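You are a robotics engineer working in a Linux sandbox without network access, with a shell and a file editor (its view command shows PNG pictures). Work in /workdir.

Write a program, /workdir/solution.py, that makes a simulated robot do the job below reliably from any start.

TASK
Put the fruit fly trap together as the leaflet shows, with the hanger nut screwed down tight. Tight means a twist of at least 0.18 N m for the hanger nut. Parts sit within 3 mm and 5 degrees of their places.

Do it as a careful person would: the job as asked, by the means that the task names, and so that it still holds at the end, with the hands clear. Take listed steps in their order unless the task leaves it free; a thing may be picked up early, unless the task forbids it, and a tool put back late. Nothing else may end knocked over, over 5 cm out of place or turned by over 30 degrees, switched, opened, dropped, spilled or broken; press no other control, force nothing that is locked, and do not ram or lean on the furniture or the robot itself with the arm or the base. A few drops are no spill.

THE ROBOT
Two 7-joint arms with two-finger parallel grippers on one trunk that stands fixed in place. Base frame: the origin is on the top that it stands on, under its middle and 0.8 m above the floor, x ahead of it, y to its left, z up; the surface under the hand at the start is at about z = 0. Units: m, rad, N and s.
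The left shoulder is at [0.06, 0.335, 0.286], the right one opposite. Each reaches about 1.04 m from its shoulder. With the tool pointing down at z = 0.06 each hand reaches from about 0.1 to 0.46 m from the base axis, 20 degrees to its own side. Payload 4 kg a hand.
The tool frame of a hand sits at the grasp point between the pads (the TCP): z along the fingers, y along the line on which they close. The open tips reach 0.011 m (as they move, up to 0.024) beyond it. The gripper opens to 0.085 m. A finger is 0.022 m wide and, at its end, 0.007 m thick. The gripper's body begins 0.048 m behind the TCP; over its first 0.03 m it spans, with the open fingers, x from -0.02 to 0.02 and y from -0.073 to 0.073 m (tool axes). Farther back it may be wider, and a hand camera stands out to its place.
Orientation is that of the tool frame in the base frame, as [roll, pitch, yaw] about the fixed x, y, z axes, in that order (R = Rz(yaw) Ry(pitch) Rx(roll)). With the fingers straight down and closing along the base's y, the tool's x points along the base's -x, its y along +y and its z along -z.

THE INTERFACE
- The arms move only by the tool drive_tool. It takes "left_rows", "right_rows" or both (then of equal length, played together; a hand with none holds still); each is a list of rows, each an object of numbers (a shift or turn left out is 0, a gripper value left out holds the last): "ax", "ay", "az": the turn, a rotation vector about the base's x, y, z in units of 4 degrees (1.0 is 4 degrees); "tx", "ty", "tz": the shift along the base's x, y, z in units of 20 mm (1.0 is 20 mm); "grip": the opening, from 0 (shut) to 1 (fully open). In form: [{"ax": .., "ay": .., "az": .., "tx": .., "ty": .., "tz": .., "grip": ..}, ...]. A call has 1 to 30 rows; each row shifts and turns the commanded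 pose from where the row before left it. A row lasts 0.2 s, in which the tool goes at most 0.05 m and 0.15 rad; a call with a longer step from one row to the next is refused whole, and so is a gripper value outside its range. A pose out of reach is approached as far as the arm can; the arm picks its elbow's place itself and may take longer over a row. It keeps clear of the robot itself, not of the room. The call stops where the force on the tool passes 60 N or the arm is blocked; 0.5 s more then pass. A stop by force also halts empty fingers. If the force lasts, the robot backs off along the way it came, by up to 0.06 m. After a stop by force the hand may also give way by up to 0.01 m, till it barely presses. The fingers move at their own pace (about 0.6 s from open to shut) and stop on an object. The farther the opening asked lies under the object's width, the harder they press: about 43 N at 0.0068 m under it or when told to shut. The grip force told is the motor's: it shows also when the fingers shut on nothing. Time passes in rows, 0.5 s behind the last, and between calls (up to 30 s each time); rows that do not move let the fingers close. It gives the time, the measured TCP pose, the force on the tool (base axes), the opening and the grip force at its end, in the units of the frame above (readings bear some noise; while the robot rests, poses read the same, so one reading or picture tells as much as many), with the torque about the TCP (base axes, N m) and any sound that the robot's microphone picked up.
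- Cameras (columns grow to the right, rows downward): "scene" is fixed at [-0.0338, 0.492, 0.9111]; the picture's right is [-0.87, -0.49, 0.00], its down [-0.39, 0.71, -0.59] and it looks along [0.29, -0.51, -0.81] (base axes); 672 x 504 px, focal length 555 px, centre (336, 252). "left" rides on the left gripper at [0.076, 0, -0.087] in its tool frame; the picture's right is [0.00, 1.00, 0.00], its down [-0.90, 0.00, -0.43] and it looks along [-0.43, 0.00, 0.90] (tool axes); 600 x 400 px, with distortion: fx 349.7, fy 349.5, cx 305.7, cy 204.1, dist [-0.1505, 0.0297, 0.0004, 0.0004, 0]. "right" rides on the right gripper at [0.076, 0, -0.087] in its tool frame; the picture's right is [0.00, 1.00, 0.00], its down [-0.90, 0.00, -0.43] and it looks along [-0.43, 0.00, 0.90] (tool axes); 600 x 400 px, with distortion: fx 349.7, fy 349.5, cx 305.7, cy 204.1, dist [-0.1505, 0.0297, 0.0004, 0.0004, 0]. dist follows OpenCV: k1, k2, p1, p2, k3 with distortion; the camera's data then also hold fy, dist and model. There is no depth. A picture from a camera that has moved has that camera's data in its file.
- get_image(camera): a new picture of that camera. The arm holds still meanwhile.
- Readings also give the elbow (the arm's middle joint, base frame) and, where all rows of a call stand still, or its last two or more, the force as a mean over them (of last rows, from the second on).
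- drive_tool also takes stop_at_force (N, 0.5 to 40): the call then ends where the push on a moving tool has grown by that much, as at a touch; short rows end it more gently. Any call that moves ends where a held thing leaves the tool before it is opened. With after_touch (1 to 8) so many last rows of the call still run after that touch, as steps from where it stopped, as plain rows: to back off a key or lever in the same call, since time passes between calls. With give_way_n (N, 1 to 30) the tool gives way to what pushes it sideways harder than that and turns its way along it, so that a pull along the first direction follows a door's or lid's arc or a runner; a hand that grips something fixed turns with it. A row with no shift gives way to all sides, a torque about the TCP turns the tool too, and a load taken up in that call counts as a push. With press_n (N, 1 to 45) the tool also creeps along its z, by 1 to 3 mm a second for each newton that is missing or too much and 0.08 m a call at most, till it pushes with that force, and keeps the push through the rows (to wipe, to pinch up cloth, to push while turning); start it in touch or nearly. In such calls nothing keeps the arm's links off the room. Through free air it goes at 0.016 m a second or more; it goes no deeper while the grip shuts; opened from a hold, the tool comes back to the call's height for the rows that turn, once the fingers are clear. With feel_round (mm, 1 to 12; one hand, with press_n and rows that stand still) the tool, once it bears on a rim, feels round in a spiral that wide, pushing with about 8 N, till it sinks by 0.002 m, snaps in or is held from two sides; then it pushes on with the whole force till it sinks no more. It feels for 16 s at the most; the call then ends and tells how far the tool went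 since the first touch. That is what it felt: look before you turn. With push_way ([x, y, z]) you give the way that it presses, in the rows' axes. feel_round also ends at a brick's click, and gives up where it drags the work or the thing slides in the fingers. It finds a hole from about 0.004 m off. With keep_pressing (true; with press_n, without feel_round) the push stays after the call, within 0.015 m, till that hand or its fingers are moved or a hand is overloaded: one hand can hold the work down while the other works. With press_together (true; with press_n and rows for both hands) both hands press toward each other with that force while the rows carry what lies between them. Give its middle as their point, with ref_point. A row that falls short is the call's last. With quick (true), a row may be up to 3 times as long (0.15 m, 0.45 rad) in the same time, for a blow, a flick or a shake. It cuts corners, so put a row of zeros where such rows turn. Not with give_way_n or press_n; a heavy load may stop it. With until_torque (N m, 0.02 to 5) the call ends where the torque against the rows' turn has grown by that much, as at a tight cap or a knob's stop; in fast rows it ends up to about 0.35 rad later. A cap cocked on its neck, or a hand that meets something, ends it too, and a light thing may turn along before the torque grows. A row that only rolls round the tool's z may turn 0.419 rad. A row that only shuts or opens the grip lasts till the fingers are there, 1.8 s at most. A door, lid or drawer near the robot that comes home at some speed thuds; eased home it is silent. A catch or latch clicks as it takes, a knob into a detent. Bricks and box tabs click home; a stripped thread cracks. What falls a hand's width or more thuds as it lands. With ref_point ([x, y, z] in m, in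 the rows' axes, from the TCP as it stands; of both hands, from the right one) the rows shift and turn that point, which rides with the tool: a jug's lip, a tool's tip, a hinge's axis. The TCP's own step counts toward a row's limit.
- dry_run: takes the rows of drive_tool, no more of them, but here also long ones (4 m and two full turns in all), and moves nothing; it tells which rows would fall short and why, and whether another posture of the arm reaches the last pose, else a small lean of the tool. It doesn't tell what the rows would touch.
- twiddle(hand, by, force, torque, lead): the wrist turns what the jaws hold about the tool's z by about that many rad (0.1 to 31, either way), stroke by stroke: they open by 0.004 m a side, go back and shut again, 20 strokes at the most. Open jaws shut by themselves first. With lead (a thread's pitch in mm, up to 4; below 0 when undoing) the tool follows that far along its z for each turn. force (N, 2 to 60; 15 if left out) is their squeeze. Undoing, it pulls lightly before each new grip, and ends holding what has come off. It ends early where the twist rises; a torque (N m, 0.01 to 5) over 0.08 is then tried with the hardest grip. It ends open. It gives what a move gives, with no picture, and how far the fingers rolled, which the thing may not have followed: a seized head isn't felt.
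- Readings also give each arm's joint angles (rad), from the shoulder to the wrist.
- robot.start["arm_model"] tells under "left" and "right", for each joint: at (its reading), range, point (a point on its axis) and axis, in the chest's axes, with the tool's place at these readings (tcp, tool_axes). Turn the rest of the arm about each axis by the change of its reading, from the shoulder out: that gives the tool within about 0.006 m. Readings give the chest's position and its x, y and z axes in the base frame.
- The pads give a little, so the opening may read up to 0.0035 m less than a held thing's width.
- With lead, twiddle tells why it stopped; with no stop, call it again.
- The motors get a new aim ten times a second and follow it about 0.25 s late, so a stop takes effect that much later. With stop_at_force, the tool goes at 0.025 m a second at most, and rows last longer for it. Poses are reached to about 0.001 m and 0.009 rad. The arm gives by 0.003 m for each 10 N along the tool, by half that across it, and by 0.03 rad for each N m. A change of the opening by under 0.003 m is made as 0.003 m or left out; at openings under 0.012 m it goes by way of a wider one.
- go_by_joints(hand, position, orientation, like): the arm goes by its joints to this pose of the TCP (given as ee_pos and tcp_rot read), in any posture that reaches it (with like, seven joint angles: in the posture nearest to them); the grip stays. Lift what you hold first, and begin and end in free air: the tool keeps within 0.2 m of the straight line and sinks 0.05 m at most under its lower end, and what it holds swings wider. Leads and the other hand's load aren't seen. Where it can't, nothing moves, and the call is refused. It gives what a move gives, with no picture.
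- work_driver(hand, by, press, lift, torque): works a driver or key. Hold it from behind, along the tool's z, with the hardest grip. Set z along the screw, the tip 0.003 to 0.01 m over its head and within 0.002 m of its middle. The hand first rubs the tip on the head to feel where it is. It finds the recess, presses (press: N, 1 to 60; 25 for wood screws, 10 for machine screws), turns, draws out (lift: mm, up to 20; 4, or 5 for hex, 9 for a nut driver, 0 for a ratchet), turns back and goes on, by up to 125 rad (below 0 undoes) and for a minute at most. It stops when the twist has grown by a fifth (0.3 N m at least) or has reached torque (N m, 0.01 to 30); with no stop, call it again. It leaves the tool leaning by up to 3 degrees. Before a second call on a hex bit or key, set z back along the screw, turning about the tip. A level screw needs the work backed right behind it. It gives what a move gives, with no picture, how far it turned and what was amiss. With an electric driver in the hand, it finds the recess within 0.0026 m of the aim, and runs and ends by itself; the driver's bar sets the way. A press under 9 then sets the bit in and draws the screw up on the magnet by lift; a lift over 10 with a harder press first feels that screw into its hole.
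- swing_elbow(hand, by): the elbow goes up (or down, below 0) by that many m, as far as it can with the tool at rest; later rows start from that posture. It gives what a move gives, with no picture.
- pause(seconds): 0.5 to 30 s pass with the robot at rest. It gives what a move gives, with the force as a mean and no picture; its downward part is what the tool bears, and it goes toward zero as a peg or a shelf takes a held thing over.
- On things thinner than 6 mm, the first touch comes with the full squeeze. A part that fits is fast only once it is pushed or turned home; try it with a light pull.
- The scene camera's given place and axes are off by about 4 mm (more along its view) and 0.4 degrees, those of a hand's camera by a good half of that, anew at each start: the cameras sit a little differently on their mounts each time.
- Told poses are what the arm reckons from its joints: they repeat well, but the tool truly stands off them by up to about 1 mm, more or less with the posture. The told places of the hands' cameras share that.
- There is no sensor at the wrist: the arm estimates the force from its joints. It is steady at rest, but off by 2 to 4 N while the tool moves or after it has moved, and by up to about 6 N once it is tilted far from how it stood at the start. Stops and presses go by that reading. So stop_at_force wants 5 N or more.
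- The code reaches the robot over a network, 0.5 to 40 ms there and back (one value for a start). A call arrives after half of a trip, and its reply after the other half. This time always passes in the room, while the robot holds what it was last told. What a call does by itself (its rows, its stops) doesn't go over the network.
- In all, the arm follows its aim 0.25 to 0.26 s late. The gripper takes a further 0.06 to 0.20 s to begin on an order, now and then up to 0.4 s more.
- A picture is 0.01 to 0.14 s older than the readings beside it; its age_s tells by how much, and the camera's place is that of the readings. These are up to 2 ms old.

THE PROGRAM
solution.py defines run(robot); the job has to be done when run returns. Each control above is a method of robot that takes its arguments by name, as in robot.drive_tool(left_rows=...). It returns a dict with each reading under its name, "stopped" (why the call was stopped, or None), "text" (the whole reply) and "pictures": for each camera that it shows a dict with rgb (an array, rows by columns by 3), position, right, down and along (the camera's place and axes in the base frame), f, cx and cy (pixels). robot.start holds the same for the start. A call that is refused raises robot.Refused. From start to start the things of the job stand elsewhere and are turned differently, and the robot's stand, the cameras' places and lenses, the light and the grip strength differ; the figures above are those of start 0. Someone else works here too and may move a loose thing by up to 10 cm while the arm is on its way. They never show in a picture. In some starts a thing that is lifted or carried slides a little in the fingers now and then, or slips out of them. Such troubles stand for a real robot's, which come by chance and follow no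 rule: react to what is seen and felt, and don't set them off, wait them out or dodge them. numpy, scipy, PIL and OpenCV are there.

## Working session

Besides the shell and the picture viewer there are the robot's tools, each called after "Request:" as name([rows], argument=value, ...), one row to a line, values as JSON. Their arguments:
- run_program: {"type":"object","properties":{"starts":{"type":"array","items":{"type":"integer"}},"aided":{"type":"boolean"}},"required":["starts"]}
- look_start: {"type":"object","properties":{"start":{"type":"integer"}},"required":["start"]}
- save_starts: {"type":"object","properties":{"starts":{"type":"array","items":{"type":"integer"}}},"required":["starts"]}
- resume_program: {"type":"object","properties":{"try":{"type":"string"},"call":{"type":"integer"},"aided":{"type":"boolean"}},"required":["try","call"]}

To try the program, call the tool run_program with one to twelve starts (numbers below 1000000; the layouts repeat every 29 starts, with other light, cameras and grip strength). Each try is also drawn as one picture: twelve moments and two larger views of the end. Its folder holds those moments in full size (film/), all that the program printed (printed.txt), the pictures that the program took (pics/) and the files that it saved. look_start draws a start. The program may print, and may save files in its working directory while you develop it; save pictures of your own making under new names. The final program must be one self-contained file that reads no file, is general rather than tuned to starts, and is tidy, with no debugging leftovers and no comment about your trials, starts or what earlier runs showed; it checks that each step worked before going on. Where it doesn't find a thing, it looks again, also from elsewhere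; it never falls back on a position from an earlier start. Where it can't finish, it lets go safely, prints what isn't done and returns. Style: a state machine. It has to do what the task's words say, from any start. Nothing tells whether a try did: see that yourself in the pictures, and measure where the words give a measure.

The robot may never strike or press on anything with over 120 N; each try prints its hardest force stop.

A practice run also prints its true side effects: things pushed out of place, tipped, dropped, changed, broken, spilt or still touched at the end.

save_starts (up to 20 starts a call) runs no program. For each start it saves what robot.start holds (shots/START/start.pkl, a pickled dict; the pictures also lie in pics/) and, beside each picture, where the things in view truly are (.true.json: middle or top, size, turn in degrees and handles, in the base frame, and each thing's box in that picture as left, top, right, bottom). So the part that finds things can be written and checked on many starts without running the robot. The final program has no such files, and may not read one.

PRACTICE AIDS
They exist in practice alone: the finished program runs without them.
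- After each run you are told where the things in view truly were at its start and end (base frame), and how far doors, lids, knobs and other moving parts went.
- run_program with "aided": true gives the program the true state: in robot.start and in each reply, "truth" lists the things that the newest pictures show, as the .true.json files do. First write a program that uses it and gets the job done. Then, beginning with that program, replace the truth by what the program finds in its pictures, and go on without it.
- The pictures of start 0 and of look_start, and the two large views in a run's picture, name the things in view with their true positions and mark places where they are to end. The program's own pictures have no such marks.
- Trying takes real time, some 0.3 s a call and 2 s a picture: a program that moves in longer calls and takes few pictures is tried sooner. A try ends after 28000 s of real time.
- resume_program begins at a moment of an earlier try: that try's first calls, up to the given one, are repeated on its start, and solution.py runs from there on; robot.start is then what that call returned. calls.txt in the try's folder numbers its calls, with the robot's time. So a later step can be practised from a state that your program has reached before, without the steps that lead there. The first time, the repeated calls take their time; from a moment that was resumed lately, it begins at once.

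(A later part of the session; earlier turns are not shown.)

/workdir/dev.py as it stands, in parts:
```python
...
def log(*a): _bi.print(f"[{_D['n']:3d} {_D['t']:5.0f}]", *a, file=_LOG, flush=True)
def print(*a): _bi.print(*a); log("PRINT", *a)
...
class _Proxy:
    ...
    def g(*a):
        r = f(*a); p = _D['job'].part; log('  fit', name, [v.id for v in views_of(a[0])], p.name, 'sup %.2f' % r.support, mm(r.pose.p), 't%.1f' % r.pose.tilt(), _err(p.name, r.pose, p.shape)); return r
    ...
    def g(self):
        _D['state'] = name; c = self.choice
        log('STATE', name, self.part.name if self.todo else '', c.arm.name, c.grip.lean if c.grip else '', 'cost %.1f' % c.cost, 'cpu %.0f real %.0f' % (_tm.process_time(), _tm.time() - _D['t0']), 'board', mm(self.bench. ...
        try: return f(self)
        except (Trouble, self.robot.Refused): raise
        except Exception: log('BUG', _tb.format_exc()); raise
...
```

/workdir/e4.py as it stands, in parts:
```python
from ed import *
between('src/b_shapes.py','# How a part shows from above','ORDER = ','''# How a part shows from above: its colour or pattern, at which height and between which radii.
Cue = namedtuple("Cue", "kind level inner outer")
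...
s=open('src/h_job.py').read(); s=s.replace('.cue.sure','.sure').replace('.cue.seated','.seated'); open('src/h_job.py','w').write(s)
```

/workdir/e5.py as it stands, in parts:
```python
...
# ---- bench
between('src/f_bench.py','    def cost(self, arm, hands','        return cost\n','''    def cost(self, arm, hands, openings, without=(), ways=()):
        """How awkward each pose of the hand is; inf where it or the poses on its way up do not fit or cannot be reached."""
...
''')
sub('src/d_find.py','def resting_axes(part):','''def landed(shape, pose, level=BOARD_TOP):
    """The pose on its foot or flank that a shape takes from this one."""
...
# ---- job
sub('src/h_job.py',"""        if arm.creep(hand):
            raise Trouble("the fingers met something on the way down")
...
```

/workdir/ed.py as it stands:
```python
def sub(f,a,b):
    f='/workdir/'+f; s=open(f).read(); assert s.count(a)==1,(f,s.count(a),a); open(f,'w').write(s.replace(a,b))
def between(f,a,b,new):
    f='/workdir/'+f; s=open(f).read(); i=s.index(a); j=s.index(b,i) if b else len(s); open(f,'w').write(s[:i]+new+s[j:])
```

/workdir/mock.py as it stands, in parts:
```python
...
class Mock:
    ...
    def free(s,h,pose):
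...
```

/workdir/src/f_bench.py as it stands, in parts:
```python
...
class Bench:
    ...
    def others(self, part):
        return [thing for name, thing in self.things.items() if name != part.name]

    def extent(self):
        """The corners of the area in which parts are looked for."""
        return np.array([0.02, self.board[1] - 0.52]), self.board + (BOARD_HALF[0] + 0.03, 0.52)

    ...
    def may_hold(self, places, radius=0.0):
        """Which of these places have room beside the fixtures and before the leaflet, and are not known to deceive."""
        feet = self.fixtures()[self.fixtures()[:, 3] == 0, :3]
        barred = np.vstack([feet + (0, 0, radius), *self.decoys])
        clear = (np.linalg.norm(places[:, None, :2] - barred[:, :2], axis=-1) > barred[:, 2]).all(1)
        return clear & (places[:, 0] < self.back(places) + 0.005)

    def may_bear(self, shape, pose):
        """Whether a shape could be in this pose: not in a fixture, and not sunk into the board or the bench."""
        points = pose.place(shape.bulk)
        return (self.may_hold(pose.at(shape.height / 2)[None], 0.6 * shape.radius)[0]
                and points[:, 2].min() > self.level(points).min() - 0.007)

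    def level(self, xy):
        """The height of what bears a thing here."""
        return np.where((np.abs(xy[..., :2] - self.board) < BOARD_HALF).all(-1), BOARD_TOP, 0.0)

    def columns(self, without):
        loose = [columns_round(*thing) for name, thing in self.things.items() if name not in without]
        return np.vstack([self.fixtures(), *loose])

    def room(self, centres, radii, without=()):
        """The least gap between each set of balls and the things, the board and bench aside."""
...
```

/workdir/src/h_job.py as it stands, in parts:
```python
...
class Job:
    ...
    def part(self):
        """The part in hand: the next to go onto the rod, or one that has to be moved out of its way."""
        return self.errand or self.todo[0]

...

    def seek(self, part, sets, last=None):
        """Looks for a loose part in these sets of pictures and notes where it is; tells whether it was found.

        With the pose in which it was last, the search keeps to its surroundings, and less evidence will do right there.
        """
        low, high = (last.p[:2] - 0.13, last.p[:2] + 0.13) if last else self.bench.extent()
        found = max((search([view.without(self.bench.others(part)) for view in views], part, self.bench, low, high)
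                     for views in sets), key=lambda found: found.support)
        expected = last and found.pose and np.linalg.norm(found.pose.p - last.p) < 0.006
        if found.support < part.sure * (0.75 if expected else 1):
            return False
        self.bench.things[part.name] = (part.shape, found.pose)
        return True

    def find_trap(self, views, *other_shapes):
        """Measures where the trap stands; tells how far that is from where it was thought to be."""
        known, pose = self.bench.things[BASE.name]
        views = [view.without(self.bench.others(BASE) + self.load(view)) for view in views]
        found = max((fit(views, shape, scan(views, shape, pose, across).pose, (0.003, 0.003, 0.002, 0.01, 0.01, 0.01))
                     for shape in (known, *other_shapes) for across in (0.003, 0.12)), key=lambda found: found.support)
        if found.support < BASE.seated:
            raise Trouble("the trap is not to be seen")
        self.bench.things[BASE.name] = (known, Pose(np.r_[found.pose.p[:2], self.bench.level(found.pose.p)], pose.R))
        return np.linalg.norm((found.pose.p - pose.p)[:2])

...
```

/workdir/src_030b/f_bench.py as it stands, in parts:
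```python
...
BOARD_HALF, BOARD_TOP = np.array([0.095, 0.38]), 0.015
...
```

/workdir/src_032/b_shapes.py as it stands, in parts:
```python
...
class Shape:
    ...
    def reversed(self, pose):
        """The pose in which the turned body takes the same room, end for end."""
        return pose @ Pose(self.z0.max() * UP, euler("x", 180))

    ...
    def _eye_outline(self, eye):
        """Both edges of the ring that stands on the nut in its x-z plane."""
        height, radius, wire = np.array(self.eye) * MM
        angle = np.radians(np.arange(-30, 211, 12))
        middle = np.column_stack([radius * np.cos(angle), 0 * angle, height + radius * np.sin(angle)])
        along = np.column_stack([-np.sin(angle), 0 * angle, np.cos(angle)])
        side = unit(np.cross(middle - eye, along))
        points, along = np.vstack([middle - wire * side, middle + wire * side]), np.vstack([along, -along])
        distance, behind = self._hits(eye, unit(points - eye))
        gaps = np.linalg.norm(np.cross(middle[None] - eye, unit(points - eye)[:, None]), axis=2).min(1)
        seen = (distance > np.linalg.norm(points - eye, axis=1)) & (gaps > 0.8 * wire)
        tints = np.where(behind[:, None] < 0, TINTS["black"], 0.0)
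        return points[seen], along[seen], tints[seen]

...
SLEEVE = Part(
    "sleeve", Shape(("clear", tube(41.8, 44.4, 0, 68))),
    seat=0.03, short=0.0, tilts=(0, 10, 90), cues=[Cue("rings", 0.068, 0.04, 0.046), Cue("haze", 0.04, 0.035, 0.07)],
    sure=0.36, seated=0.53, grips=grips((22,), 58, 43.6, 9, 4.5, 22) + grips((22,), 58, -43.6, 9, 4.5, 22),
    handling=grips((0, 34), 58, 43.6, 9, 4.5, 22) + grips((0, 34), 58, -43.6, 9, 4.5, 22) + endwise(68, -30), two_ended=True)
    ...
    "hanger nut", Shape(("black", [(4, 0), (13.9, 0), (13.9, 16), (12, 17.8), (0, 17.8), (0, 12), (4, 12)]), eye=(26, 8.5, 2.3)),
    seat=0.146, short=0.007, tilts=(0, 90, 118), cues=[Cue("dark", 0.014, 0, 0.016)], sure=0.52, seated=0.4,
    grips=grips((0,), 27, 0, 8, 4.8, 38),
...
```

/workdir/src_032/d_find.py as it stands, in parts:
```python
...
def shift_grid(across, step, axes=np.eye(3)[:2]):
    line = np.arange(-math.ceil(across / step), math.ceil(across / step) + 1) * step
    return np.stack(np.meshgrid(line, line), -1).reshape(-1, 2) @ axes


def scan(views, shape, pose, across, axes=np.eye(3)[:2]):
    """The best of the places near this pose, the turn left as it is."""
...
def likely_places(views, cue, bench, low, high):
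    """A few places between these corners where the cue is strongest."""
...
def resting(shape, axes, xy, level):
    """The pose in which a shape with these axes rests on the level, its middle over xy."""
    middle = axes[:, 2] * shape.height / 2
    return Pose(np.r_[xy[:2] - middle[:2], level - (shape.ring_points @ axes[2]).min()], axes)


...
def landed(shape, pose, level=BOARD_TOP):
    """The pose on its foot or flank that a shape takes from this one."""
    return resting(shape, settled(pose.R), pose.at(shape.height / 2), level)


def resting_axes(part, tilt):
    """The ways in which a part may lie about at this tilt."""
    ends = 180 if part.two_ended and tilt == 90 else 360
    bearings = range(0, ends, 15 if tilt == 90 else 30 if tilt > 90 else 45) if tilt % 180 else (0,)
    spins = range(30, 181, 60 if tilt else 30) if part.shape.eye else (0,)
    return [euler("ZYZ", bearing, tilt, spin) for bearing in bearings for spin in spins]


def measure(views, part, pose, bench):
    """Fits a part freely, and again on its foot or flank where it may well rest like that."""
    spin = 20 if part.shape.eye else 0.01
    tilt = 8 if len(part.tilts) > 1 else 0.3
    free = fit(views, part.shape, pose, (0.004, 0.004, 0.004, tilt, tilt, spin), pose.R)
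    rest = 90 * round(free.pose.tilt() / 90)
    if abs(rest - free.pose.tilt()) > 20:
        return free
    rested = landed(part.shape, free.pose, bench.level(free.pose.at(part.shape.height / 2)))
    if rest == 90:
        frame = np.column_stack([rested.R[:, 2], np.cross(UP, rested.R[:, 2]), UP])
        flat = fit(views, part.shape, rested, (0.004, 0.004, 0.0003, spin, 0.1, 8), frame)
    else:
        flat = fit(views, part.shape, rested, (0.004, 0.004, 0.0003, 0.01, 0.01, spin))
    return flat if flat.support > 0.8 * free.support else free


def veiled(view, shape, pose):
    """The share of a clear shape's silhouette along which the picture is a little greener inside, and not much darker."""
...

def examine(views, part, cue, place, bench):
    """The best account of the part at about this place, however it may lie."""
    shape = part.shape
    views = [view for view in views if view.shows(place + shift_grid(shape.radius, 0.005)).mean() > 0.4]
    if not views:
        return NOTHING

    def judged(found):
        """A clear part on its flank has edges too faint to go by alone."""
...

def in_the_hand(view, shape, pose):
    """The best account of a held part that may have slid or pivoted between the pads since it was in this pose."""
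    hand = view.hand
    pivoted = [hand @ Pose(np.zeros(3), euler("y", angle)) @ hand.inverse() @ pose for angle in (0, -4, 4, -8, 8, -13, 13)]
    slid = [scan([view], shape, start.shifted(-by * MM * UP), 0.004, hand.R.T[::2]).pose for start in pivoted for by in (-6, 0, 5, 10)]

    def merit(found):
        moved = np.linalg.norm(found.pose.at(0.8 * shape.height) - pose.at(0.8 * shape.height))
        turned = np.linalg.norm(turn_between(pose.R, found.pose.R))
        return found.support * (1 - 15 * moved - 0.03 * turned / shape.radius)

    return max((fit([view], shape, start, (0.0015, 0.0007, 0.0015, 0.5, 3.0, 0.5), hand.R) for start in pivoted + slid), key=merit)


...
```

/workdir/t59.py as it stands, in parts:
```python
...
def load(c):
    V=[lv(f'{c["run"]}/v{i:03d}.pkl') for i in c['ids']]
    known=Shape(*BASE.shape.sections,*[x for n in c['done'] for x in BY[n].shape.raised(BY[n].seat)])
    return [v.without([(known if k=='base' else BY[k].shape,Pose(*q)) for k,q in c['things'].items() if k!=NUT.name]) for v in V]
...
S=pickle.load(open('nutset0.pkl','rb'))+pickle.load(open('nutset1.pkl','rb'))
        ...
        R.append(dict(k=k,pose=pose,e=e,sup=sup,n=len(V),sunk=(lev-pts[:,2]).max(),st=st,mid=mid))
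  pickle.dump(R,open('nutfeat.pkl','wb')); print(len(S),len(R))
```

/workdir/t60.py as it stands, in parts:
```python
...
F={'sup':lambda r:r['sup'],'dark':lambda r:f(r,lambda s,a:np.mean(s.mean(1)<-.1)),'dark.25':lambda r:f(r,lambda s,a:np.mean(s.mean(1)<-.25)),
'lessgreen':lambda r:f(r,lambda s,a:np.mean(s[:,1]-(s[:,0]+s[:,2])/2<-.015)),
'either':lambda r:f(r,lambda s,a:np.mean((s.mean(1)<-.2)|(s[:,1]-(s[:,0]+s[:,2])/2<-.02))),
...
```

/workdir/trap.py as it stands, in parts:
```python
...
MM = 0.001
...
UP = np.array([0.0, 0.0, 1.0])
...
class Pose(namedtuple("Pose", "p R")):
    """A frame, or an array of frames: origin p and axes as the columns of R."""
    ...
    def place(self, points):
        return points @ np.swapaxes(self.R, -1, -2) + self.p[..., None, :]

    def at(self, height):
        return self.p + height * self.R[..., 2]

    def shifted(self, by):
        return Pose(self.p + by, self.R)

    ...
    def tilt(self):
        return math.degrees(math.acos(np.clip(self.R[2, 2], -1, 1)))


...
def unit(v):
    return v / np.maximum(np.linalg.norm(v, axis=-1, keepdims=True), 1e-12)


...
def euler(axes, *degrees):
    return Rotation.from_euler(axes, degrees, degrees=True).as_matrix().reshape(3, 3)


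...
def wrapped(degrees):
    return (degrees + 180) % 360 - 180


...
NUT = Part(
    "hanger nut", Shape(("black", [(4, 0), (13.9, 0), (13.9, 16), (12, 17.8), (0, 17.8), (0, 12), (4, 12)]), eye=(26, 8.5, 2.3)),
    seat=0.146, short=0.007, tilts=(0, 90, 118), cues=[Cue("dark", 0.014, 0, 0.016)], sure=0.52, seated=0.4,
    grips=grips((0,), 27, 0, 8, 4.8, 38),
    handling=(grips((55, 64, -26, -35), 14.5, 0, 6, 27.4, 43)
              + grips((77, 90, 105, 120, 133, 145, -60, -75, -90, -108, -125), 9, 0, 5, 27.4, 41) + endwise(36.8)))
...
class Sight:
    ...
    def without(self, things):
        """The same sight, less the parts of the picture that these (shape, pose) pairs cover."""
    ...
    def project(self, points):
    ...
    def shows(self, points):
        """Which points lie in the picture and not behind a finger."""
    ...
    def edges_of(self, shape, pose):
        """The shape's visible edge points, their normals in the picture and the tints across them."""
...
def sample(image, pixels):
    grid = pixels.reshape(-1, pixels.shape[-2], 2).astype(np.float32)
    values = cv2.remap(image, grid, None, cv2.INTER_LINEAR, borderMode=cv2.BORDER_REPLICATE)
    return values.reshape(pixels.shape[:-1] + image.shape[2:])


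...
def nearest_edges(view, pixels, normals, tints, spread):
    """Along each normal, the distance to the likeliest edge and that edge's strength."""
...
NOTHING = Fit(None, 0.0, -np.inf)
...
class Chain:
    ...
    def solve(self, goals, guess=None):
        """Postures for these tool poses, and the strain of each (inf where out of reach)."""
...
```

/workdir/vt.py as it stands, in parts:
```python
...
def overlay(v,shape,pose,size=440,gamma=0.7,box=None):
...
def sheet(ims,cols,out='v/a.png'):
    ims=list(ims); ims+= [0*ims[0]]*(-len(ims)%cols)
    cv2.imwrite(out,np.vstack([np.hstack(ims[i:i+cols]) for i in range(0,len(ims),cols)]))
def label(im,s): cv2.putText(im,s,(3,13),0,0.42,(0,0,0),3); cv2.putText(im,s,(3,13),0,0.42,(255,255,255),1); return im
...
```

View /workdir/v/b.png

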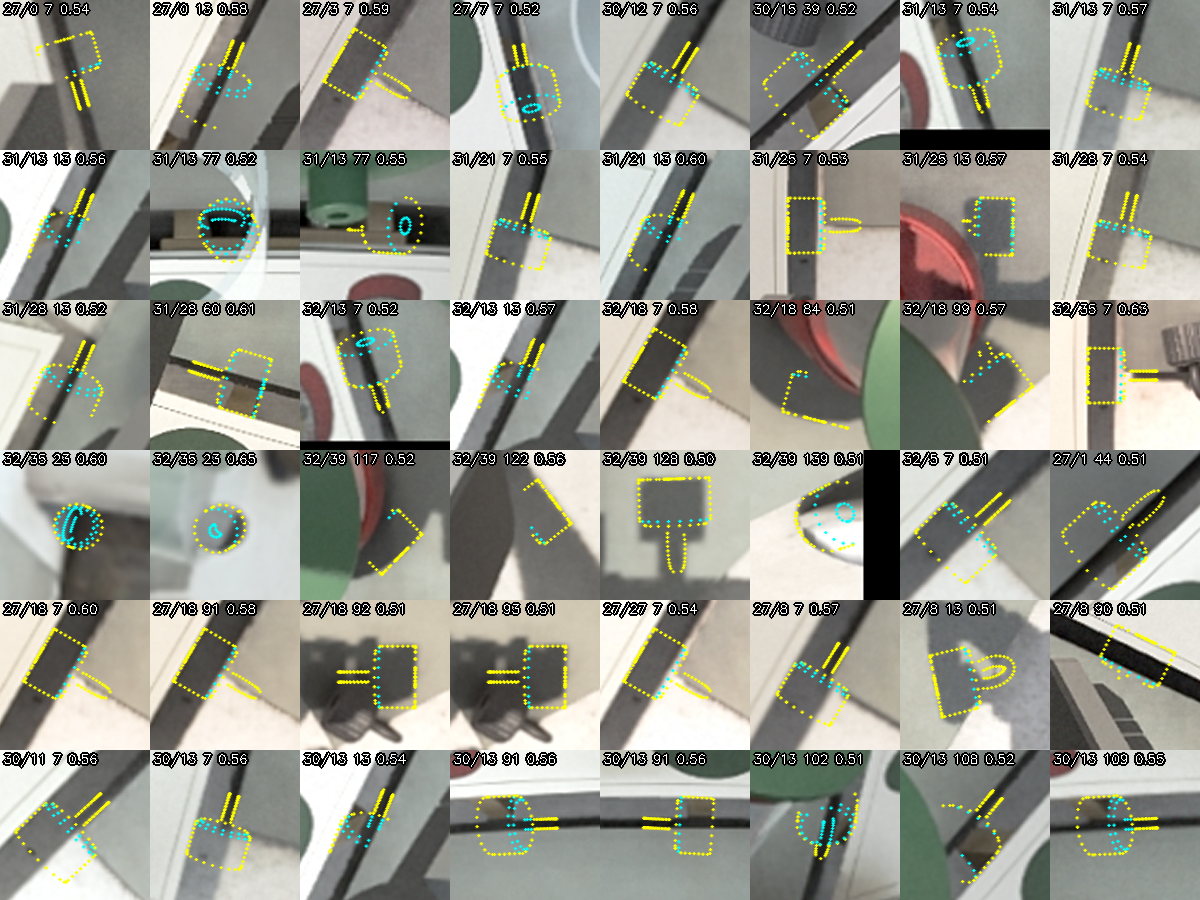

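View /workdir/v/a.png

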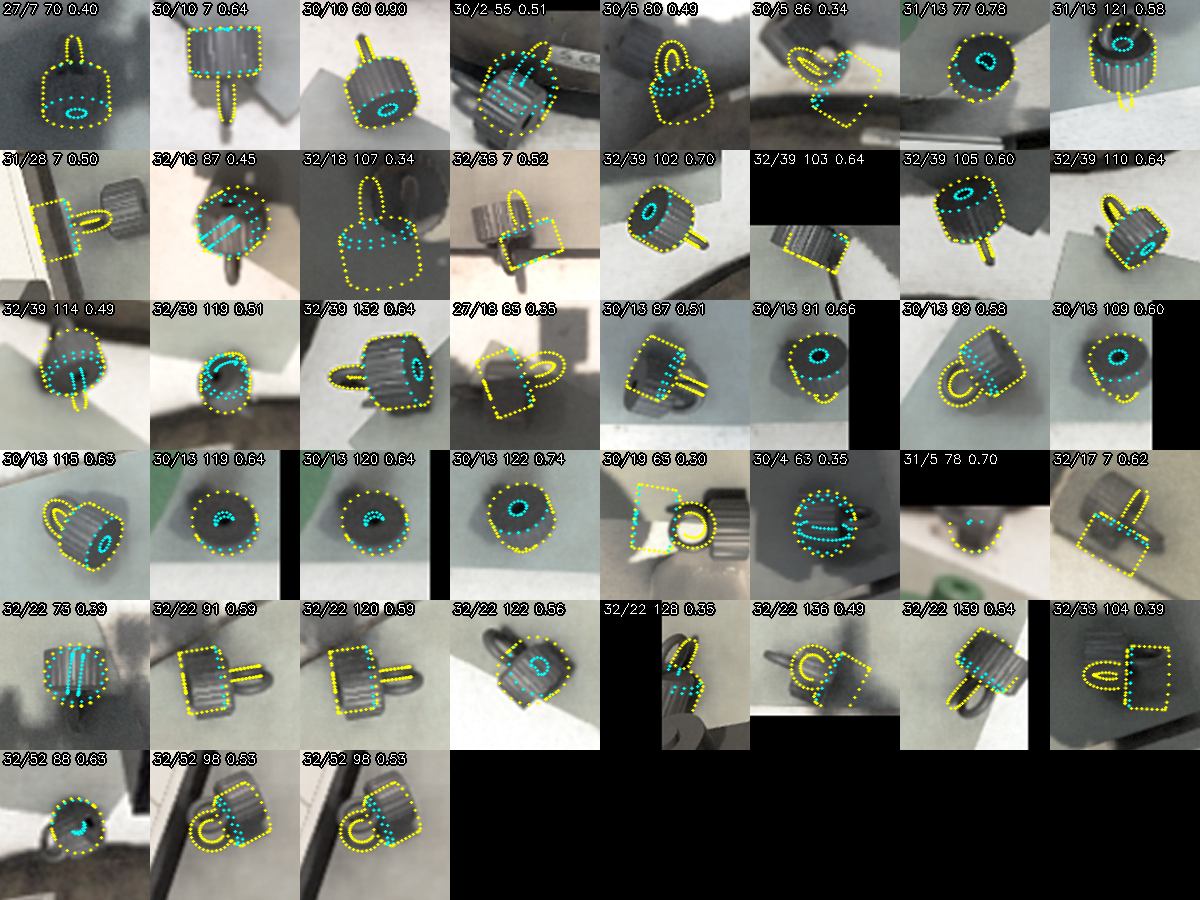

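```bash
cd /workdir && export OMP_NUM_THREADS=1 && cat > t62.py <<'E'
from t59 import *
R=[r for r in pickle.load(open('nutfeat.pkl','rb')) if r['n'] and (r['e']<4 or (r['e']>20 and r['sup']>.36 and r['sunk']<.006))]
sh=NUT.shape; last=None
for r in R:
    if r['k']!=last: W=load(S[r['k']]); last=r['k']
    pose=r['pose']; r['pts']=[]; r['tex']=[]
    for w in W:
        if w.shows(pose.place(sh.ring_points)).mean()<=.4: continue
        p,n,t=w.edges_of(sh,pose)
        if len(p)<10: continue
        px=w.project(pose.place(p)); off,st=nearest_edges(w,px,n,t,1); bk=st*np.exp(-.5*off**2); dark=np.sign(t.sum(1))
        d=np.sort(np.linalg.norm(px[:,None]-px,axis=-1),1)[:,1:3].mean(1)
        r['pts'].append(np.c_[bk,p[:,2]>.018,dark!=0,np.arctan2(n[:,1]*dark,n[:,0]*dark),d])
        a=np.radians(np.arange(0,360,2.5)); out=np.c_[np.cos(a),np.sin(a),0*a]; eye=(w.camera.p-pose.p)@pose.R; vis=out@unit(eye)>.3
        if vis.sum()>12:
            a=np.radians(np.arange(-60,61,2.5))+math.atan2(eye[1],eye[0]); g=np.stack([np.c_[.0139*np.cos(a),.0139*np.sin(a),0*a+z] for z in np.linspace(.003,.013,9)])
            v=np.log(sample(w.picture['rgb'].astype(np.float32).mean(2),w.project(pose.place(g)))+10); m=v.mean(0); hp=m-cv2.GaussianBlur(m[None],(0,0),2.5)[0]
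            r['tex'].append(np.median(np.abs(hp)))
pickle.dump(R,open('nutfeat2.pkl','wb'))
E
python t62.py; cat > t63.py <<'E'
from t59 import *
R=[r for r in pickle.load(open('nutfeat2.pkl','rb')) if r['pts'] and r['st']]; y=np.array([r['e']<4 for r in R])
def f(r,fn): return np.mean([fn(*s) for s in r['st']])
def body(P): m=(P[:,1]==0)&(P[:,2]>0); return P[m]
def sect(P,k,q):
    B=body(P)
    if not len(B): return 0
    o=[]
    for a in np.arange(k)*2*np.pi/k:
        w=np.maximum(np.cos(B[:,3]-a),0)**4
        if w.sum()>1.5: o.append(np.average(B[:,0],weights=w))
    return np.sort(o)[:max(int(len(o)*q),1)].mean() if o else 0
def avg(fn): return lambda r:np.mean([fn(P) for P in r['pts']])
F={'sup':lambda r:r['sup'],'arc':avg(lambda P:np.average(P[:,0],weights=P[:,4]*(1+P[:,2]))),'body':avg(lambda P:body(P)[:,0].mean() if len(body(P)) else 0),
'sectmin':avg(lambda P:sect(P,12,.25)),'sect.5':avg(lambda P:sect(P,12,.5)),'sectmax':lambda r:max(sect(P,12,.25) for P in r['pts']),'tex':lambda r:np.log(np.max(r['tex'])+.002) if r['tex'] else -4.6,
'dark':lambda r:f(r,lambda s,a:np.mean(s.mean(1)<-.1)),'lessgreen':lambda r:f(r,lambda s,a:np.mean(s[:,1]-(s[:,0]+s[:,2])/2<-.015)),'n':lambda r:r['n']}
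X={n:np.array([g(r) for r in R],float) for n,g in F.items()}; print(y.sum(),(~y).sum())
def rep(n,s): print('%-34s'%n,'false over the true 2/5/10/25%:',[int((s[~y]>np.percentile(s[y],q)).sum()) for q in (2,5,10,25)],np.percentile(s[y],[2,5,10,50]).round(2),np.percentile(s[~y],[50,90,99,100]).round(2))
for n in X: rep(n,X[n])
def lr(ns):
    A=np.c_[np.column_stack([X[n] for n in ns]),np.ones(len(y))]; w=np.zeros(A.shape[1])
    for _ in range(30):
        p=1/(1+np.exp(-A@w)); w+=np.linalg.solve((A.T*(p*(1-p)))@A+.01*np.eye(len(w)),A.T@(y-p)-.01*w)
    rep('+'.join(ns),A@w); print('     ',w.round(1))
for ns in (['sup','sectmin'],['sup','tex'],['sup','lessgreen'],['sup','lessgreen','dark'],['sup','sectmin','tex'],['sup','sectmin','lessgreen'],['sup','tex','lessgreen'],['sup','sectmin','tex','lessgreen','dark']): lr(ns)
E
python t63.py
```

```text
215 388
sup                                false over the true 2/5/10/25%: [128, 48, 27, 13] [0.45 0.53 0.56 0.65] [0.42 0.54 0.63 0.65]
arc                                false over the true 2/5/10/25%: [56, 20, 14, 5] [0.49 0.55 0.57 0.69] [0.41 0.51 0.65 0.67]
body                               false over the true 2/5/10/25%: [240, 209, 150, 64] [0.43 0.48 0.55 0.72] [0.49 0.66 0.77 0.81]
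sectmin                            false over the true 2/5/10/25%: [267, 177, 138, 62] [0.08 0.14 0.17 0.44] [0.12 0.3  0.52 0.67]
sect.5                             false over the true 2/5/10/25%: [232, 117, 94, 25] [0.17 0.27 0.29 0.56] [0.2  0.38 0.61 0.72]
sectmax                            false over the true 2/5/10/25%: [235, 176, 137, 43] [0.11 0.16 0.18 0.51] [0.14 0.32 0.52 0.93]
tex                                false over the true 2/5/10/25%: [154, 135, 91, 54] [-4.6  -4.47 -4.18 -3.46] [-4.71 -3.54 -2.87 -2.58]
dark                               false over the true 2/5/10/25%: [248, 231, 143, 82] [0.61 0.63 0.76 0.93] [0.68 0.94 1.   1.  ]
lessgreen                          false over the true 2/5/10/25%: [243, 235, 153, 38] [0.   0.01 0.11 0.66] [0.05 0.34 0.76 0.93]
n                                  false over the true 2/5/10/25%: [92, 92, 92, 92] [1. 1. 1. 2.] [1. 2. 2. 2.]
sup+sectmin                        false over the true 2/5/10/25%: [142, 31, 18, 2] [-3.28 -0.72 -0.25  3.82] [-3.95 -1.04  1.03  5.07]
      [ 25.3   7.5 -15.9]
sup+tex                            false over the true 2/5/10/25%: [51, 15, 7, 1] [-1.85 -0.42  0.47  4.4 ] [-5.57 -1.51  0.91  2.69]
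      [30.4  2.8 -5.6]
sup+lessgreen                      false over the true 2/5/10/25%: [62, 41, 9, 2] [-1.8  -1.35 -0.01  3.92] [-4.37 -1.28  1.2   4.43]
      [ 25.6   5.3 -15.9]
sup+lessgreen+dark                 false over the true 2/5/10/25%: [68, 43, 9, 2] [-1.96 -1.42  0.22  3.81] [-4.31 -1.28  1.22  4.37]
      [ 24.9   5.    1.1 -16.3]
sup+sectmin+tex                    false over the true 2/5/10/25%: [23, 10, 2, 1] [-1.28  0.1   1.19  5.6 ] [-5.71 -2.23  0.51  3.78]
      [24.6  9.1  3.  -3.9]
sup+sectmin+lessgreen              false over the true 2/5/10/25%: [74, 40, 4, 2] [-2.29 -1.51  0.97  4.2 ] [-4.46 -1.48  0.78  3.12]
      [ 23.4   5.1   4.6 -15.7]
sup+tex+lessgreen                  false over the true 2/5/10/25%: [35, 2, 1, 0] [-1.94  0.32  1.37  5.99] [-5.92 -2.29  0.05  2.32]
      [27.1  2.8  6.  -5.6]
sup+sectmin+tex+lessgreen+dark     false over the true 2/5/10/25%: [18, 1, 1, 0] [-1.31  0.74  1.48  7.1 ] [-6.43 -2.7  -0.05  2.17]
      [23.8  7.4  3.1  5.8 -0.  -4.2]
```

```bash
cd /workdir && export OMP_NUM_THREADS=1 && python - <<'E'
from ed import *
sub('src/b_shapes.py','''        angle = np.radians(np.arange(-30, 211, 12))
        middle = np.column_stack([radius * np.cos(angle), 0 * angle, height + radius * np.sin(angle)])
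        along = np.column_stack([-np.sin(angle), 0 * angle, np.cos(angle)])
        side = unit(np.cross(middle - eye, along))
''','''        angle = np.radians(np.arange(-30, 211, 6))
        middle = np.column_stack([radius * np.cos(angle), 0 * angle, height + radius * np.sin(angle)])
        along = np.column_stack([-np.sin(angle), 0 * angle, np.cos(angle)])
        side = np.cross(unit(middle - eye), along)
        evenly = np.unique(np.linalg.norm(side, axis=1).cumsum() // 3, return_index=True)[1]
        middle, along, side = middle[evenly], along[evenly], unit(side[evenly])
''')
between('src/f_bench.py','    def may_bear(self','    def columns(self','''    def may_bear(self, shape, pose):
        """Whether a shape could be in this pose: not in a fixture, and not sunk into the board or the bench."""
        points = pose.place(shape.bulk)
        return (self.may_hold(pose.at(shape.height / 2)[None], 0.6 * shape.radius)[0]
                and (self.level(points, -0.007) - points[:, 2]).max() < 0.006)

    def level(self, xy, margin=0.0):
        """The height of what bears a thing here, the board taken as wider by the margin."""
        return np.where((np.abs(xy[..., :2] - self.board) < BOARD_HALF + margin).all(-1), BOARD_TOP, 0.0)

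    def levels(self, xy):
        """The heights of what may bear a thing that is about here."""
        return {float(self.level(xy, margin)) for margin in (-0.005, 0.015)}

''')
sub('src/d_find.py','''    rested = landed(part.shape, free.pose, bench.level(free.pose.at(part.shape.height / 2)))
''','''    foot = free.pose.place(part.shape.ring_points)[:, 2].min()
    level = min(bench.levels(free.pose.at(part.shape.height / 2)), key=lambda level: abs(level - foot))
    rested = landed(part.shape, free.pose, level)
''')
between('src/d_find.py','def examine(','def in_the_hand(','''def ribbed(view, shape, pose):
    """How strongly the flank that faces the camera is striped along the axis, from -1 (smooth) to 1 (knurled)."""
    eye = unit((view.camera.p - pose.p) @ pose.R)
    if abs(eye[2]) > 0.93:
        return 0.0
    angles = math.atan2(eye[1], eye[0]) + np.radians(np.arange(-60, 61, 2.5))
    flank = shape.radius * np.c_[np.cos(angles), np.sin(angles), 0 * angles] + np.linspace(3, 13, 9)[:, None, None] * MM * UP
    shades = np.log(sample(view.picture["rgb"], view.project(pose.place(flank))).mean((0, 2)) + 10)[None]
    ripple = np.median(np.abs(shades - cv2.GaussianBlur(shades, (0, 0), 2.5)))
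    return np.clip(np.log((ripple + 0.002) / 0.017), -1, 1)


def judged(views, part, found):
    """Weighs in the surface where edges alone deceive: those of the lying sleeve are faint, and shadows resemble the nut."""
    if part is NUT:
        gain = 0.09 * max(ribbed(view, part.shape, found.pose) for view in views)
    elif part is SLEEVE and abs(found.pose.tilt() - 90) < 45:
        gain = 0.6 * (np.mean([veiled(view, part.shape, found.pose) for view in views]) - 0.55)
    else:
        return found
    return found._replace(support=found.support + gain)


def examine(views, part, place, bench, starts=None):
    """The best account of the part at about this place: however it may lie, or starting from these poses."""
    shape = part.shape
    views = [view for view in views if view.shows(place + shift_grid(shape.radius, 0.005)).mean() > 0.4]
    if not views:
        return NOTHING

    def scanned(axes, level):
        pose, ray = resting(shape, axes, place, level), place - np.mean([view.camera.p for view in views], 0)
        slip = ray * (pose.at(min(place[2] - BOARD_TOP, shape.height))[2] - place[2]) / ray[2]
        return judged(views, part, scan(views, shape, pose.shifted(slip * (1, 1, 0)), 0.014))

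    def likeliest(tilt, level):
        tried = sorted((scanned(axes, level) for axes in resting_axes(part, tilt)), key=lambda found: -found.support)
        return [found.pose for found in tried[:2 + len(tried) // 10]]

    def best_from(poses, *fits):
        fits = [*fits, *(judged(views, part, measure(views, part, pose, bench)) for pose in poses)]
        return max((found for found in fits if bench.may_bear(shape, found.pose)), default=NOTHING,
                   key=lambda found: found.support * (1.1 if abs(wrapped(4 * found.pose.tilt())) < 4 else 1))

    best = best_from(starts or [pose for tilt in part.tilts for level in bench.levels(place) for pose in likeliest(tilt, level)])
    if best is NOTHING:
        return best
    alike = [best.pose @ Pose(np.zeros(3), euler("z", spin)) for spin in (range(0, 180, 30) if shape.eye else (0,))]
    best = best_from(alike + [shape.reversed(pose) for pose in alike if 20 < pose.tilt() < 160], best)
    share = max(view.shows(best.pose.place(shape.ring_points)).mean() for view in views)
    return best._replace(support=best.support * min(share / 0.7, 1) * (1 if len(views) > 1 else 0.85))


def search(views, part, bench, last=None):
    """The best account of the part anywhere, or near the pose in which it was last; the same pose counts for more."""
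    low, high = (last.p[:2] - 0.13, last.p[:2] + 0.13) if last else bench.extent()
    fits = [examine(views, part, place, bench) for cue in part.cues if views
            for place in likely_places(views, cue, bench, low, high)]
    if last:
        fits.append(examine(views, part, last.at(part.shape.height / 2), bench, [last]))
        fits = [found._replace(support=found.support / 0.75) if found.pose and np.linalg.norm(found.pose.p - last.p) < 0.006
                else found for found in fits]
    return max(fits, key=lambda found: found.support, default=NOTHING)


''')
between('src/h_job.py','    def seek(self','    def find_trap(','''    def seek(self, part, sets, last=None):
        """Looks for a loose part in these sets of pictures and notes where it is; tells whether it was found."""
        found = max((search([view.without(self.bench.others(part)) for view in views], part, self.bench, last)
                     for views in sets), key=lambda found: found.support)
        if found.support >= part.sure:
            self.bench.things[part.name] = (part.shape, found.pose)
        return found.support >= part.sure

''')
E
sh build.sh; cat > t64.py <<'E'
"""nut candidates with the current code: usage k n step"""
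from t59 import *
import sys,time
out=[]; t0=time.time()
for k in range(int(sys.argv[1])*int(sys.argv[3]),len(S),int(sys.argv[2])*int(sys.argv[3])):
    c=S[k]; W=load(c); b.board=c['board']; C=[]
    for pl in likely_places(W,NUT.cues[0],b,*b.extent()):
        f=examine(W,NUT,pl,b)
        if f.pose: C.append((tuple(f.pose),f.support))
    out.append((k,C)); pickle.dump(out,open(f'nutnew{sys.argv[1]}.pkl','wb'))
print(len(out),time.time()-t0)
E
(python t64.py 0 2 3 > o1.txt 2>&1 &) ; timeout 570 python t64.py 1 2 3; cat o1.txt
```

```text
75 478.949342250824
75 447.72684383392334
```

```bash
cd /workdir && export OMP_NUM_THREADS=1 && cat > t65.py <<'E'
from t59 import *
N=dict(pickle.load(open('nutnew0.pkl','rb'))+pickle.load(open('nutnew1.pkl','rb')))
def split(c,C):
    e=[np.linalg.norm(Pose(*p).at(NUT.shape.height/2)-c['truth']['centre'])*1e3 if c['truth'] else 999 for p,s in C]
    return [max([s for (p,s),x in zip(C,e) if lo<=x<hi],default=0) for lo,hi in((0,4),(4,22),(22,1e4))]
A=np.array([split(S[k],S[k]['C'])+split(S[k],N[k]) for k in N]); K=list(N)
for n,a in(('old',A[:,:3]),('new',A[:,3:])):
    print(n,'true',(a[:,0]>0).sum(),np.percentile(a[a[:,0]>0,0],[0,5,10,25,50]).round(2),'mid',(a[:,1]>0).sum(),'false',np.percentile(a[:,2],[50,75,90,97,100]).round(2))
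    for th in (.44,.48,.52,.56): w=a.argmax(1); ok=a.max(1)>=th; print('   ',th,[int((ok&(w==i)).sum()) for i in range(3)])
for k,a in zip(K,A):
    if a[5]>.46 or a[4]>.45 or 0<a[3]<.52 or (a[0] and not a[3]): print(S[k]['run'][5:],S[k]['ids'],S[k]['state'],a.round(2))
E
python t65.py
```

```text
old true 79 [0.44 0.53 0.56 0.61 0.65] mid 18 false [0.4  0.48 0.54 0.61 0.65]
    0.44 [78, 12, 32]
    0.48 [77, 11, 25]
    0.52 [75, 9, 15]
    0.56 [72, 8, 9]
new true 86 [0.39 0.52 0.59 0.63 0.72] mid 9 false [0.41 0.45 0.51 0.55 0.69]
    0.44 [85, 8, 22]
    0.48 [84, 8, 13]
    0.52 [81, 7, 7]
    0.56 [80, 5, 1]
027_start2 (66, 67) locate [0.   0.   0.48 0.   0.   0.5 ]
027_start2 (72, 73) locate [0.   0.44 0.   0.47 0.   0.31]
030_start18 (84, 85) locate [0.58 0.   0.32 0.   0.49 0.31]
030_start18 (90, 91) locate [0.   0.   0.52 0.   0.   0.51]
030_start5 (89,) locate [0.53 0.   0.4  0.5  0.   0.37]
031_start13 (76, 77) approach [0.   0.78 0.55 0.   0.82 0.69]
032_start35 (22, 23) approach [0.   0.   0.65 0.72 0.   0.59]
032_start39 (106,) locate [0.   0.   0.5  0.   0.   0.52]
032_start39 (120, 121) locate [0.   0.   0.4  0.   0.   0.47]
027_start18 (92,) locate [0.   0.51 0.43 0.   0.54 0.39]
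027_start6 (73, 74) approach [0.   0.   0.46 0.   0.   0.55]
027_start8 (12, 13) survey [0.   0.   0.58 0.   0.   0.52]
030_start19 (38, 39) approach [0.78 0.   0.4  0.82 0.   0.5 ]
030_start4 (38, 39) approach [0.   0.   0.43 0.   0.   0.47]
032_start17 (68, 69) approach [0.69 0.   0.48 0.74 0.   0.55]
032_start22 (79, 80) locate [0.76 0.   0.42 0.76 0.   0.49]
032_start22 (108,) locate [0.61 0.   0.45 0.61 0.   0.51]
032_start22 (115,) locate [0.   0.   0.54 0.   0.   0.54]
032_start22 (121, 122) locate [0.   0.56 0.46 0.   0.62 0.59]
032_start22 (129, 130) approach [0.67 0.   0.45 0.75 0.   0.47]
032_start22 (136, 137) locate [0.64 0.   0.64 0.72 0.   0.52]
032_start33 (105, 106) approach [0.75 0.   0.54 0.8  0.   0.5 ]
032_start52 (87, 88) approach [0.   0.63 0.42 0.   0.62 0.39]
027_start2 (70,) locate [0.   0.46 0.38 0.   0.52 0.38]
027_start2 (77, 78) locate [0.   0.   0.56 0.   0.   0.51]
027_start2 (83, 84) locate [0.   0.5  0.51 0.   0.6  0.43]
027_start3 (62, 63) approach [0.73 0.   0.43 0.83 0.   0.53]
030_start18 (81, 82) locate [0.   0.   0.44 0.   0.   0.53]
030_start2 (66,) locate [0.   0.   0.33 0.   0.   0.49]
030_start5 (80,) locate [0.   0.49 0.38 0.51 0.   0.38]
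031_start13 (12, 13) survey [0.   0.   0.56 0.   0.   0.48]
031_start13 (120, 121) approach [0.   0.58 0.   0.   0.74 0.  ]
031_start25 (6, 7) survey [0.74 0.   0.57 0.8  0.   0.52]
031_start28 (79, 80) approach [0.51 0.   0.46 0.61 0.   0.46]
027_start18 (83,) locate [0.   0.35 0.5  0.39 0.   0.46]
027_start27 (67, 68) approach [0.53 0.   0.38 0.62 0.   0.48]
030_start4 (72, 73) approach [0.7  0.   0.43 0.71 0.   0.5 ]
031_start26 (6, 7) survey [0.   0.   0.6  0.   0.   0.48]
031_start5 (77, 78) approach [0.   0.7  0.28 0.   0.   0.66]
032_start22 (76,) locate [0.61 0.   0.63 0.65 0.   0.53]
032_start22 (91, 92) locate [0.63 0.   0.42 0.67 0.   0.5 ]
032_start22 (101, 102) approach [0.44 0.   0.38 0.5  0.   0.41]
032_start33 (12, 13) survey [0.   0.   0.63 0.   0.   0.55]
032_start41 (6, 7) survey [0.72 0.   0.53 0.79 0.   0.49]
```

```bash
cd /workdir && export OMP_NUM_THREADS=1 && python - <<'E'
from ed import *
sub('src/d_find.py','''        fits.append(examine(views, part, last.at(part.shape.height / 2), bench, [last]))
        fits = [found._replace(support=found.support / 0.75) if found.pose and np.linalg.norm(found.pose.p - last.p) < 0.006
                else found for found in fits]
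''','''        half = part.shape.height / 2
        fits = [found._replace(support=found.support / 0.75) if np.linalg.norm(found.pose.at(half) - last.at(half)) < 0.006 else found
                for found in [*fits, examine(views, part, last.at(half), bench, [last])] if found.pose]
''')
sub('src/b_shapes.py','sure=0.52, seated=0.4,','sure=0.55, seated=0.4,')
E
sh build.sh; cat > t66.py <<'E'
from t59 import *
N=dict(pickle.load(open('nutnew0.pkl','rb'))+pickle.load(open('nutnew1.pkl','rb'))); ims=[]
for k,C in N.items():
    c=S[k]
    for p,s in C:
        pose=Pose(*p); mid=pose.at(NUT.shape.height/2); e=np.linalg.norm(mid-c['truth']['centre'])*1e3 if c['truth'] else 999
        if e>4 and s>.535:
            print(c['run'],c['ids'],'%.2f e%.0f t%.0f'%(s,e,pose.tilt()),mid.round(3),c['truth'] and (c['truth']['centre'],c['truth']['tilt']),c['board'].round(3))
            for w in (load(c)*2)[:2]: ims.append(label(overlay(w,NUT.shape,pose,200,box=w.project(mid+.03*np.r_[np.eye(3),-np.eye(3)])),'%s %s %.2f'%(c['run'][6:].replace('_start','/'),w.id[-7:-4],s)))
sheet(ims,6)
E
python t66.py
```

```text
runs/031_start13 (76, 77) 0.82 e4 t90 [0.31  0.369 0.029] ([0.306, 0.367, 0.029], 90) [0.29  0.007]
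runs/031_start13 (76, 77) 0.69 e234 t75 [0.389 0.148 0.027] ([0.306, 0.367, 0.029], 90) [0.29  0.007]
runs/031_start13 (76, 77) 0.59 e91 t90 [0.389 0.328 0.029] ([0.306, 0.367, 0.029], 90) [0.29  0.007]
runs/032_start35 (22, 23) 0.59 e182 t90 [0.105 0.403 0.014] ([0.285, 0.38, 0.029], 90) [0.234 0.008]
runs/027_start18 (92,) 0.54 e11 t133 [0.155 0.418 0.023] ([0.151, 0.41, 0.029], 90) [0.234 0.056]
runs/027_start6 (73, 74) 0.55 e118 t103 [0.332 0.054 0.033] ([0.318, 0.171, 0.029], 90) [0.235 0.007]
runs/032_start17 (68, 69) 0.55 e24 t123 [0.362 0.404 0.032] ([0.339, 0.411, 0.029], 90) [0.285 0.058]
runs/032_start22 (115,) 0.54 e180 t115 [0.33  0.198 0.027] ([0.259, 0.363, 0.029], 90) [0.235 0.007]
runs/032_start22 (121, 122) 0.58 e81 t120 [0.325 0.317 0.026] ([0.259, 0.363, 0.029], 90) [0.235 0.007]
runs/032_start22 (121, 122) 0.59 e81 t120 [0.325 0.317 0.026] ([0.259, 0.363, 0.029], 90) [0.235 0.007]
runs/032_start22 (121, 122) 0.62 e12 t120 [0.255 0.373 0.023] ([0.259, 0.363, 0.029], 90) [0.235 0.007]
runs/032_start52 (87, 88) 0.62 e13 t124 [0.216 0.418 0.027] ([0.218, 0.431, 0.029], 90) [0.284 0.055]
runs/027_start2 (83, 84) 0.60 e18 t90 [0.174 0.47  0.014] ([0.192, 0.471, 0.014], 90) [0.285 0.055]
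runs/031_start13 (120, 121) 0.74 e19 t90 [ 0.222 -0.135  0.029] ([0.241, -0.14, 0.029], 90) [0.29  0.007]
runs/031_start5 (77, 78) 0.66 e50 t15 [0.279 0.512 0.037] ([0.268, 0.555, 0.014], 90) [0.285 0.105]
runs/032_start33 (12, 13) 0.55 e406 t86 [0.249 0.015 0.029] ([0.34, 0.411, 0.029], 90) [0.286 0.057]
```

View /workdir/v/a.png

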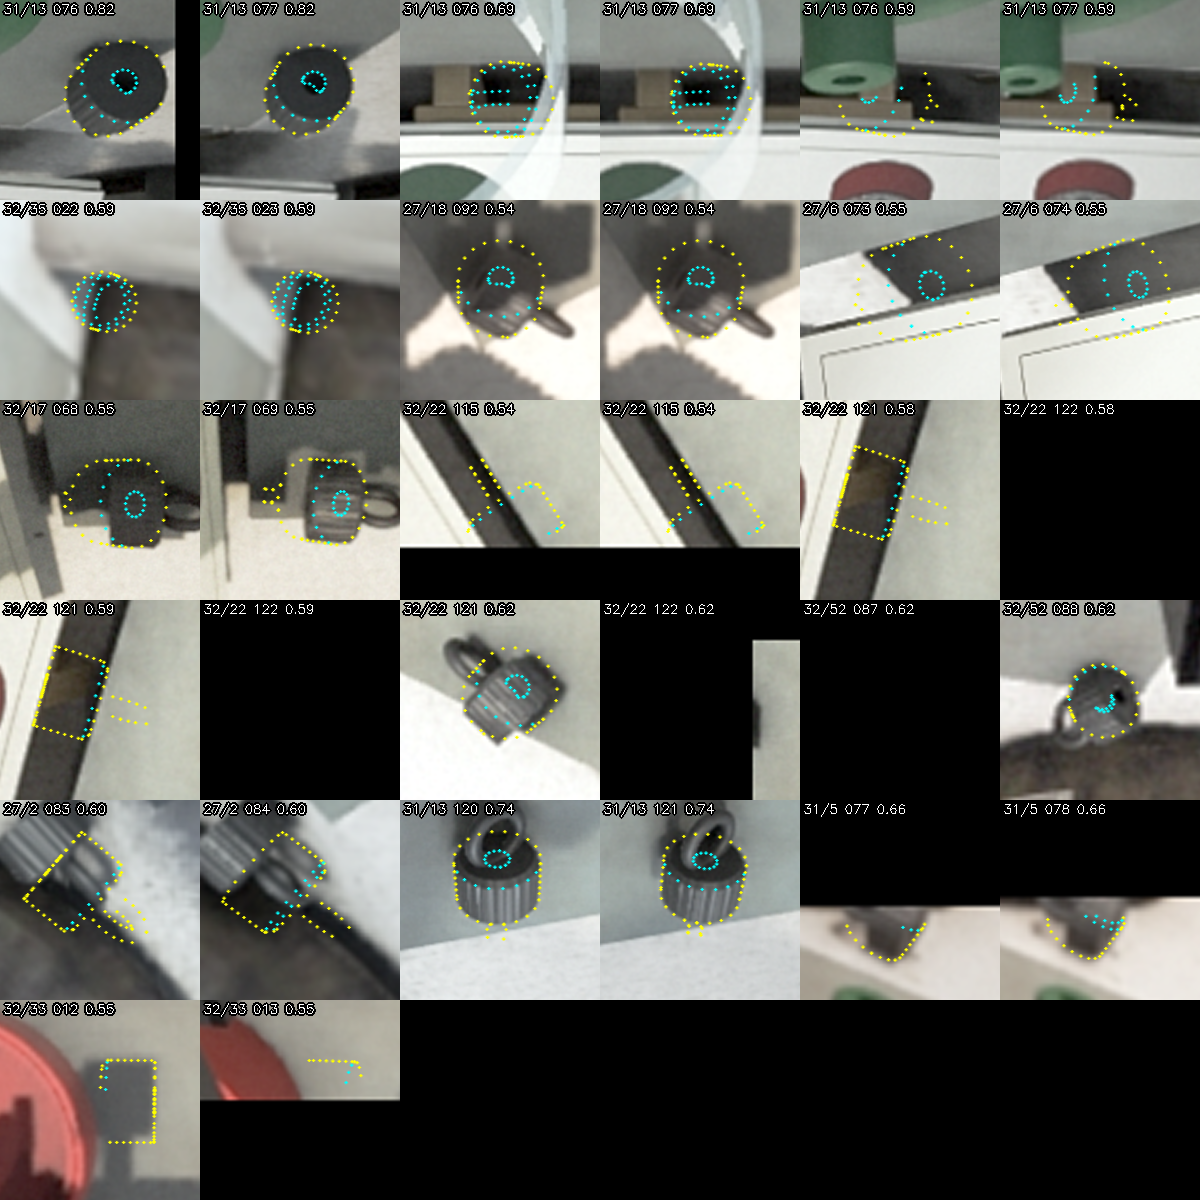

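```bash
cd /workdir && export OMP_NUM_THREADS=1 && cat > t67.py <<'E'
from t59 import *
import sys
R=[r for r in pickle.load(open('nutfeat.pkl','rb')) if r['e']<20.5 and r['n'] and r['pose'].tilt()>60 and S[r['k']]['state']=='approach' and S[r['k']]['truth']['tilt']>60]; seen=set(); out=[]
for r in R[int(sys.argv[1])::2]:
    c=S[r['k']]; b.board=c['board']; W=[w for w in load(c) if w.shows(r['pose'].place(NUT.shape.ring_points)).mean()>.4]
    al=[r['pose']@Pose(np.zeros(3),euler('z',s)) for s in range(0,180,30)]; F=[judged(W,NUT,measure(W,NUT,p,b)) for p in al+[NUT.shape.reversed(p) for p in al]]
    e=np.array([np.linalg.norm(f.pose.at(NUT.shape.height/2)-c['truth']['centre'])*1e3 for f in F])
    if e.min()>5: continue
    G=[[f for f,x in zip(F,e) if x<6],[f for f,x in zip(F,e) if x>10]]
    if G[1]: out.append((c['run'][5:],c['ids'],*[max(f.support for f in g) for g in G],*[max(f.evidence for f in g) for g in G]))
pickle.dump(out,open(f'rev{sys.argv[1]}.pkl','wb'))
E
(python t67.py 0 &) ; python t67.py 1; sleep 15; python - <<'E'
import pickle,numpy as np
L=pickle.load(open('/workdir/rev0.pkl','rb'))+pickle.load(open('/workdir/rev1.pkl','rb')); A=np.array([x[2:] for x in L]); print(len(L))
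print('support',np.sort(A[:,0]-A[:,1])[:10].round(2)); print('evidence',np.sort(A[:,2]/A[:,3])[:10].round(2))
for x in L:
    if x[2]-x[3]<.04 or x[4]<1.1*x[5]: print(x[:2],np.round(x[2:],2))
E
```

```text
91
support [-0.01  0.01  0.02  0.02  0.03  0.04  0.04  0.04  0.05  0.05]
evidence [1.12 1.12 1.2  1.2  1.2  1.21 1.24 1.25 1.26 1.26]
('031_start13', (120, 121)) [ 0.73  0.73 44.71 35.5 ]
('027_start18', (52, 53)) [ 0.59  0.58 14.01 10.49]
('027_start6', (62, 63)) [ 0.4   0.36 14.15  8.12]
('031_start16', (103, 104)) [ 0.73  0.72 41.28 36.94]
('032_start13', (72, 73)) [ 0.77  0.74 45.95 38.23]
('032_start18', (92, 93)) [ 0.66  0.64 34.81 29.05]
('032_start22', (104, 105)) [ 0.53  0.49 17.96 14.14]
```

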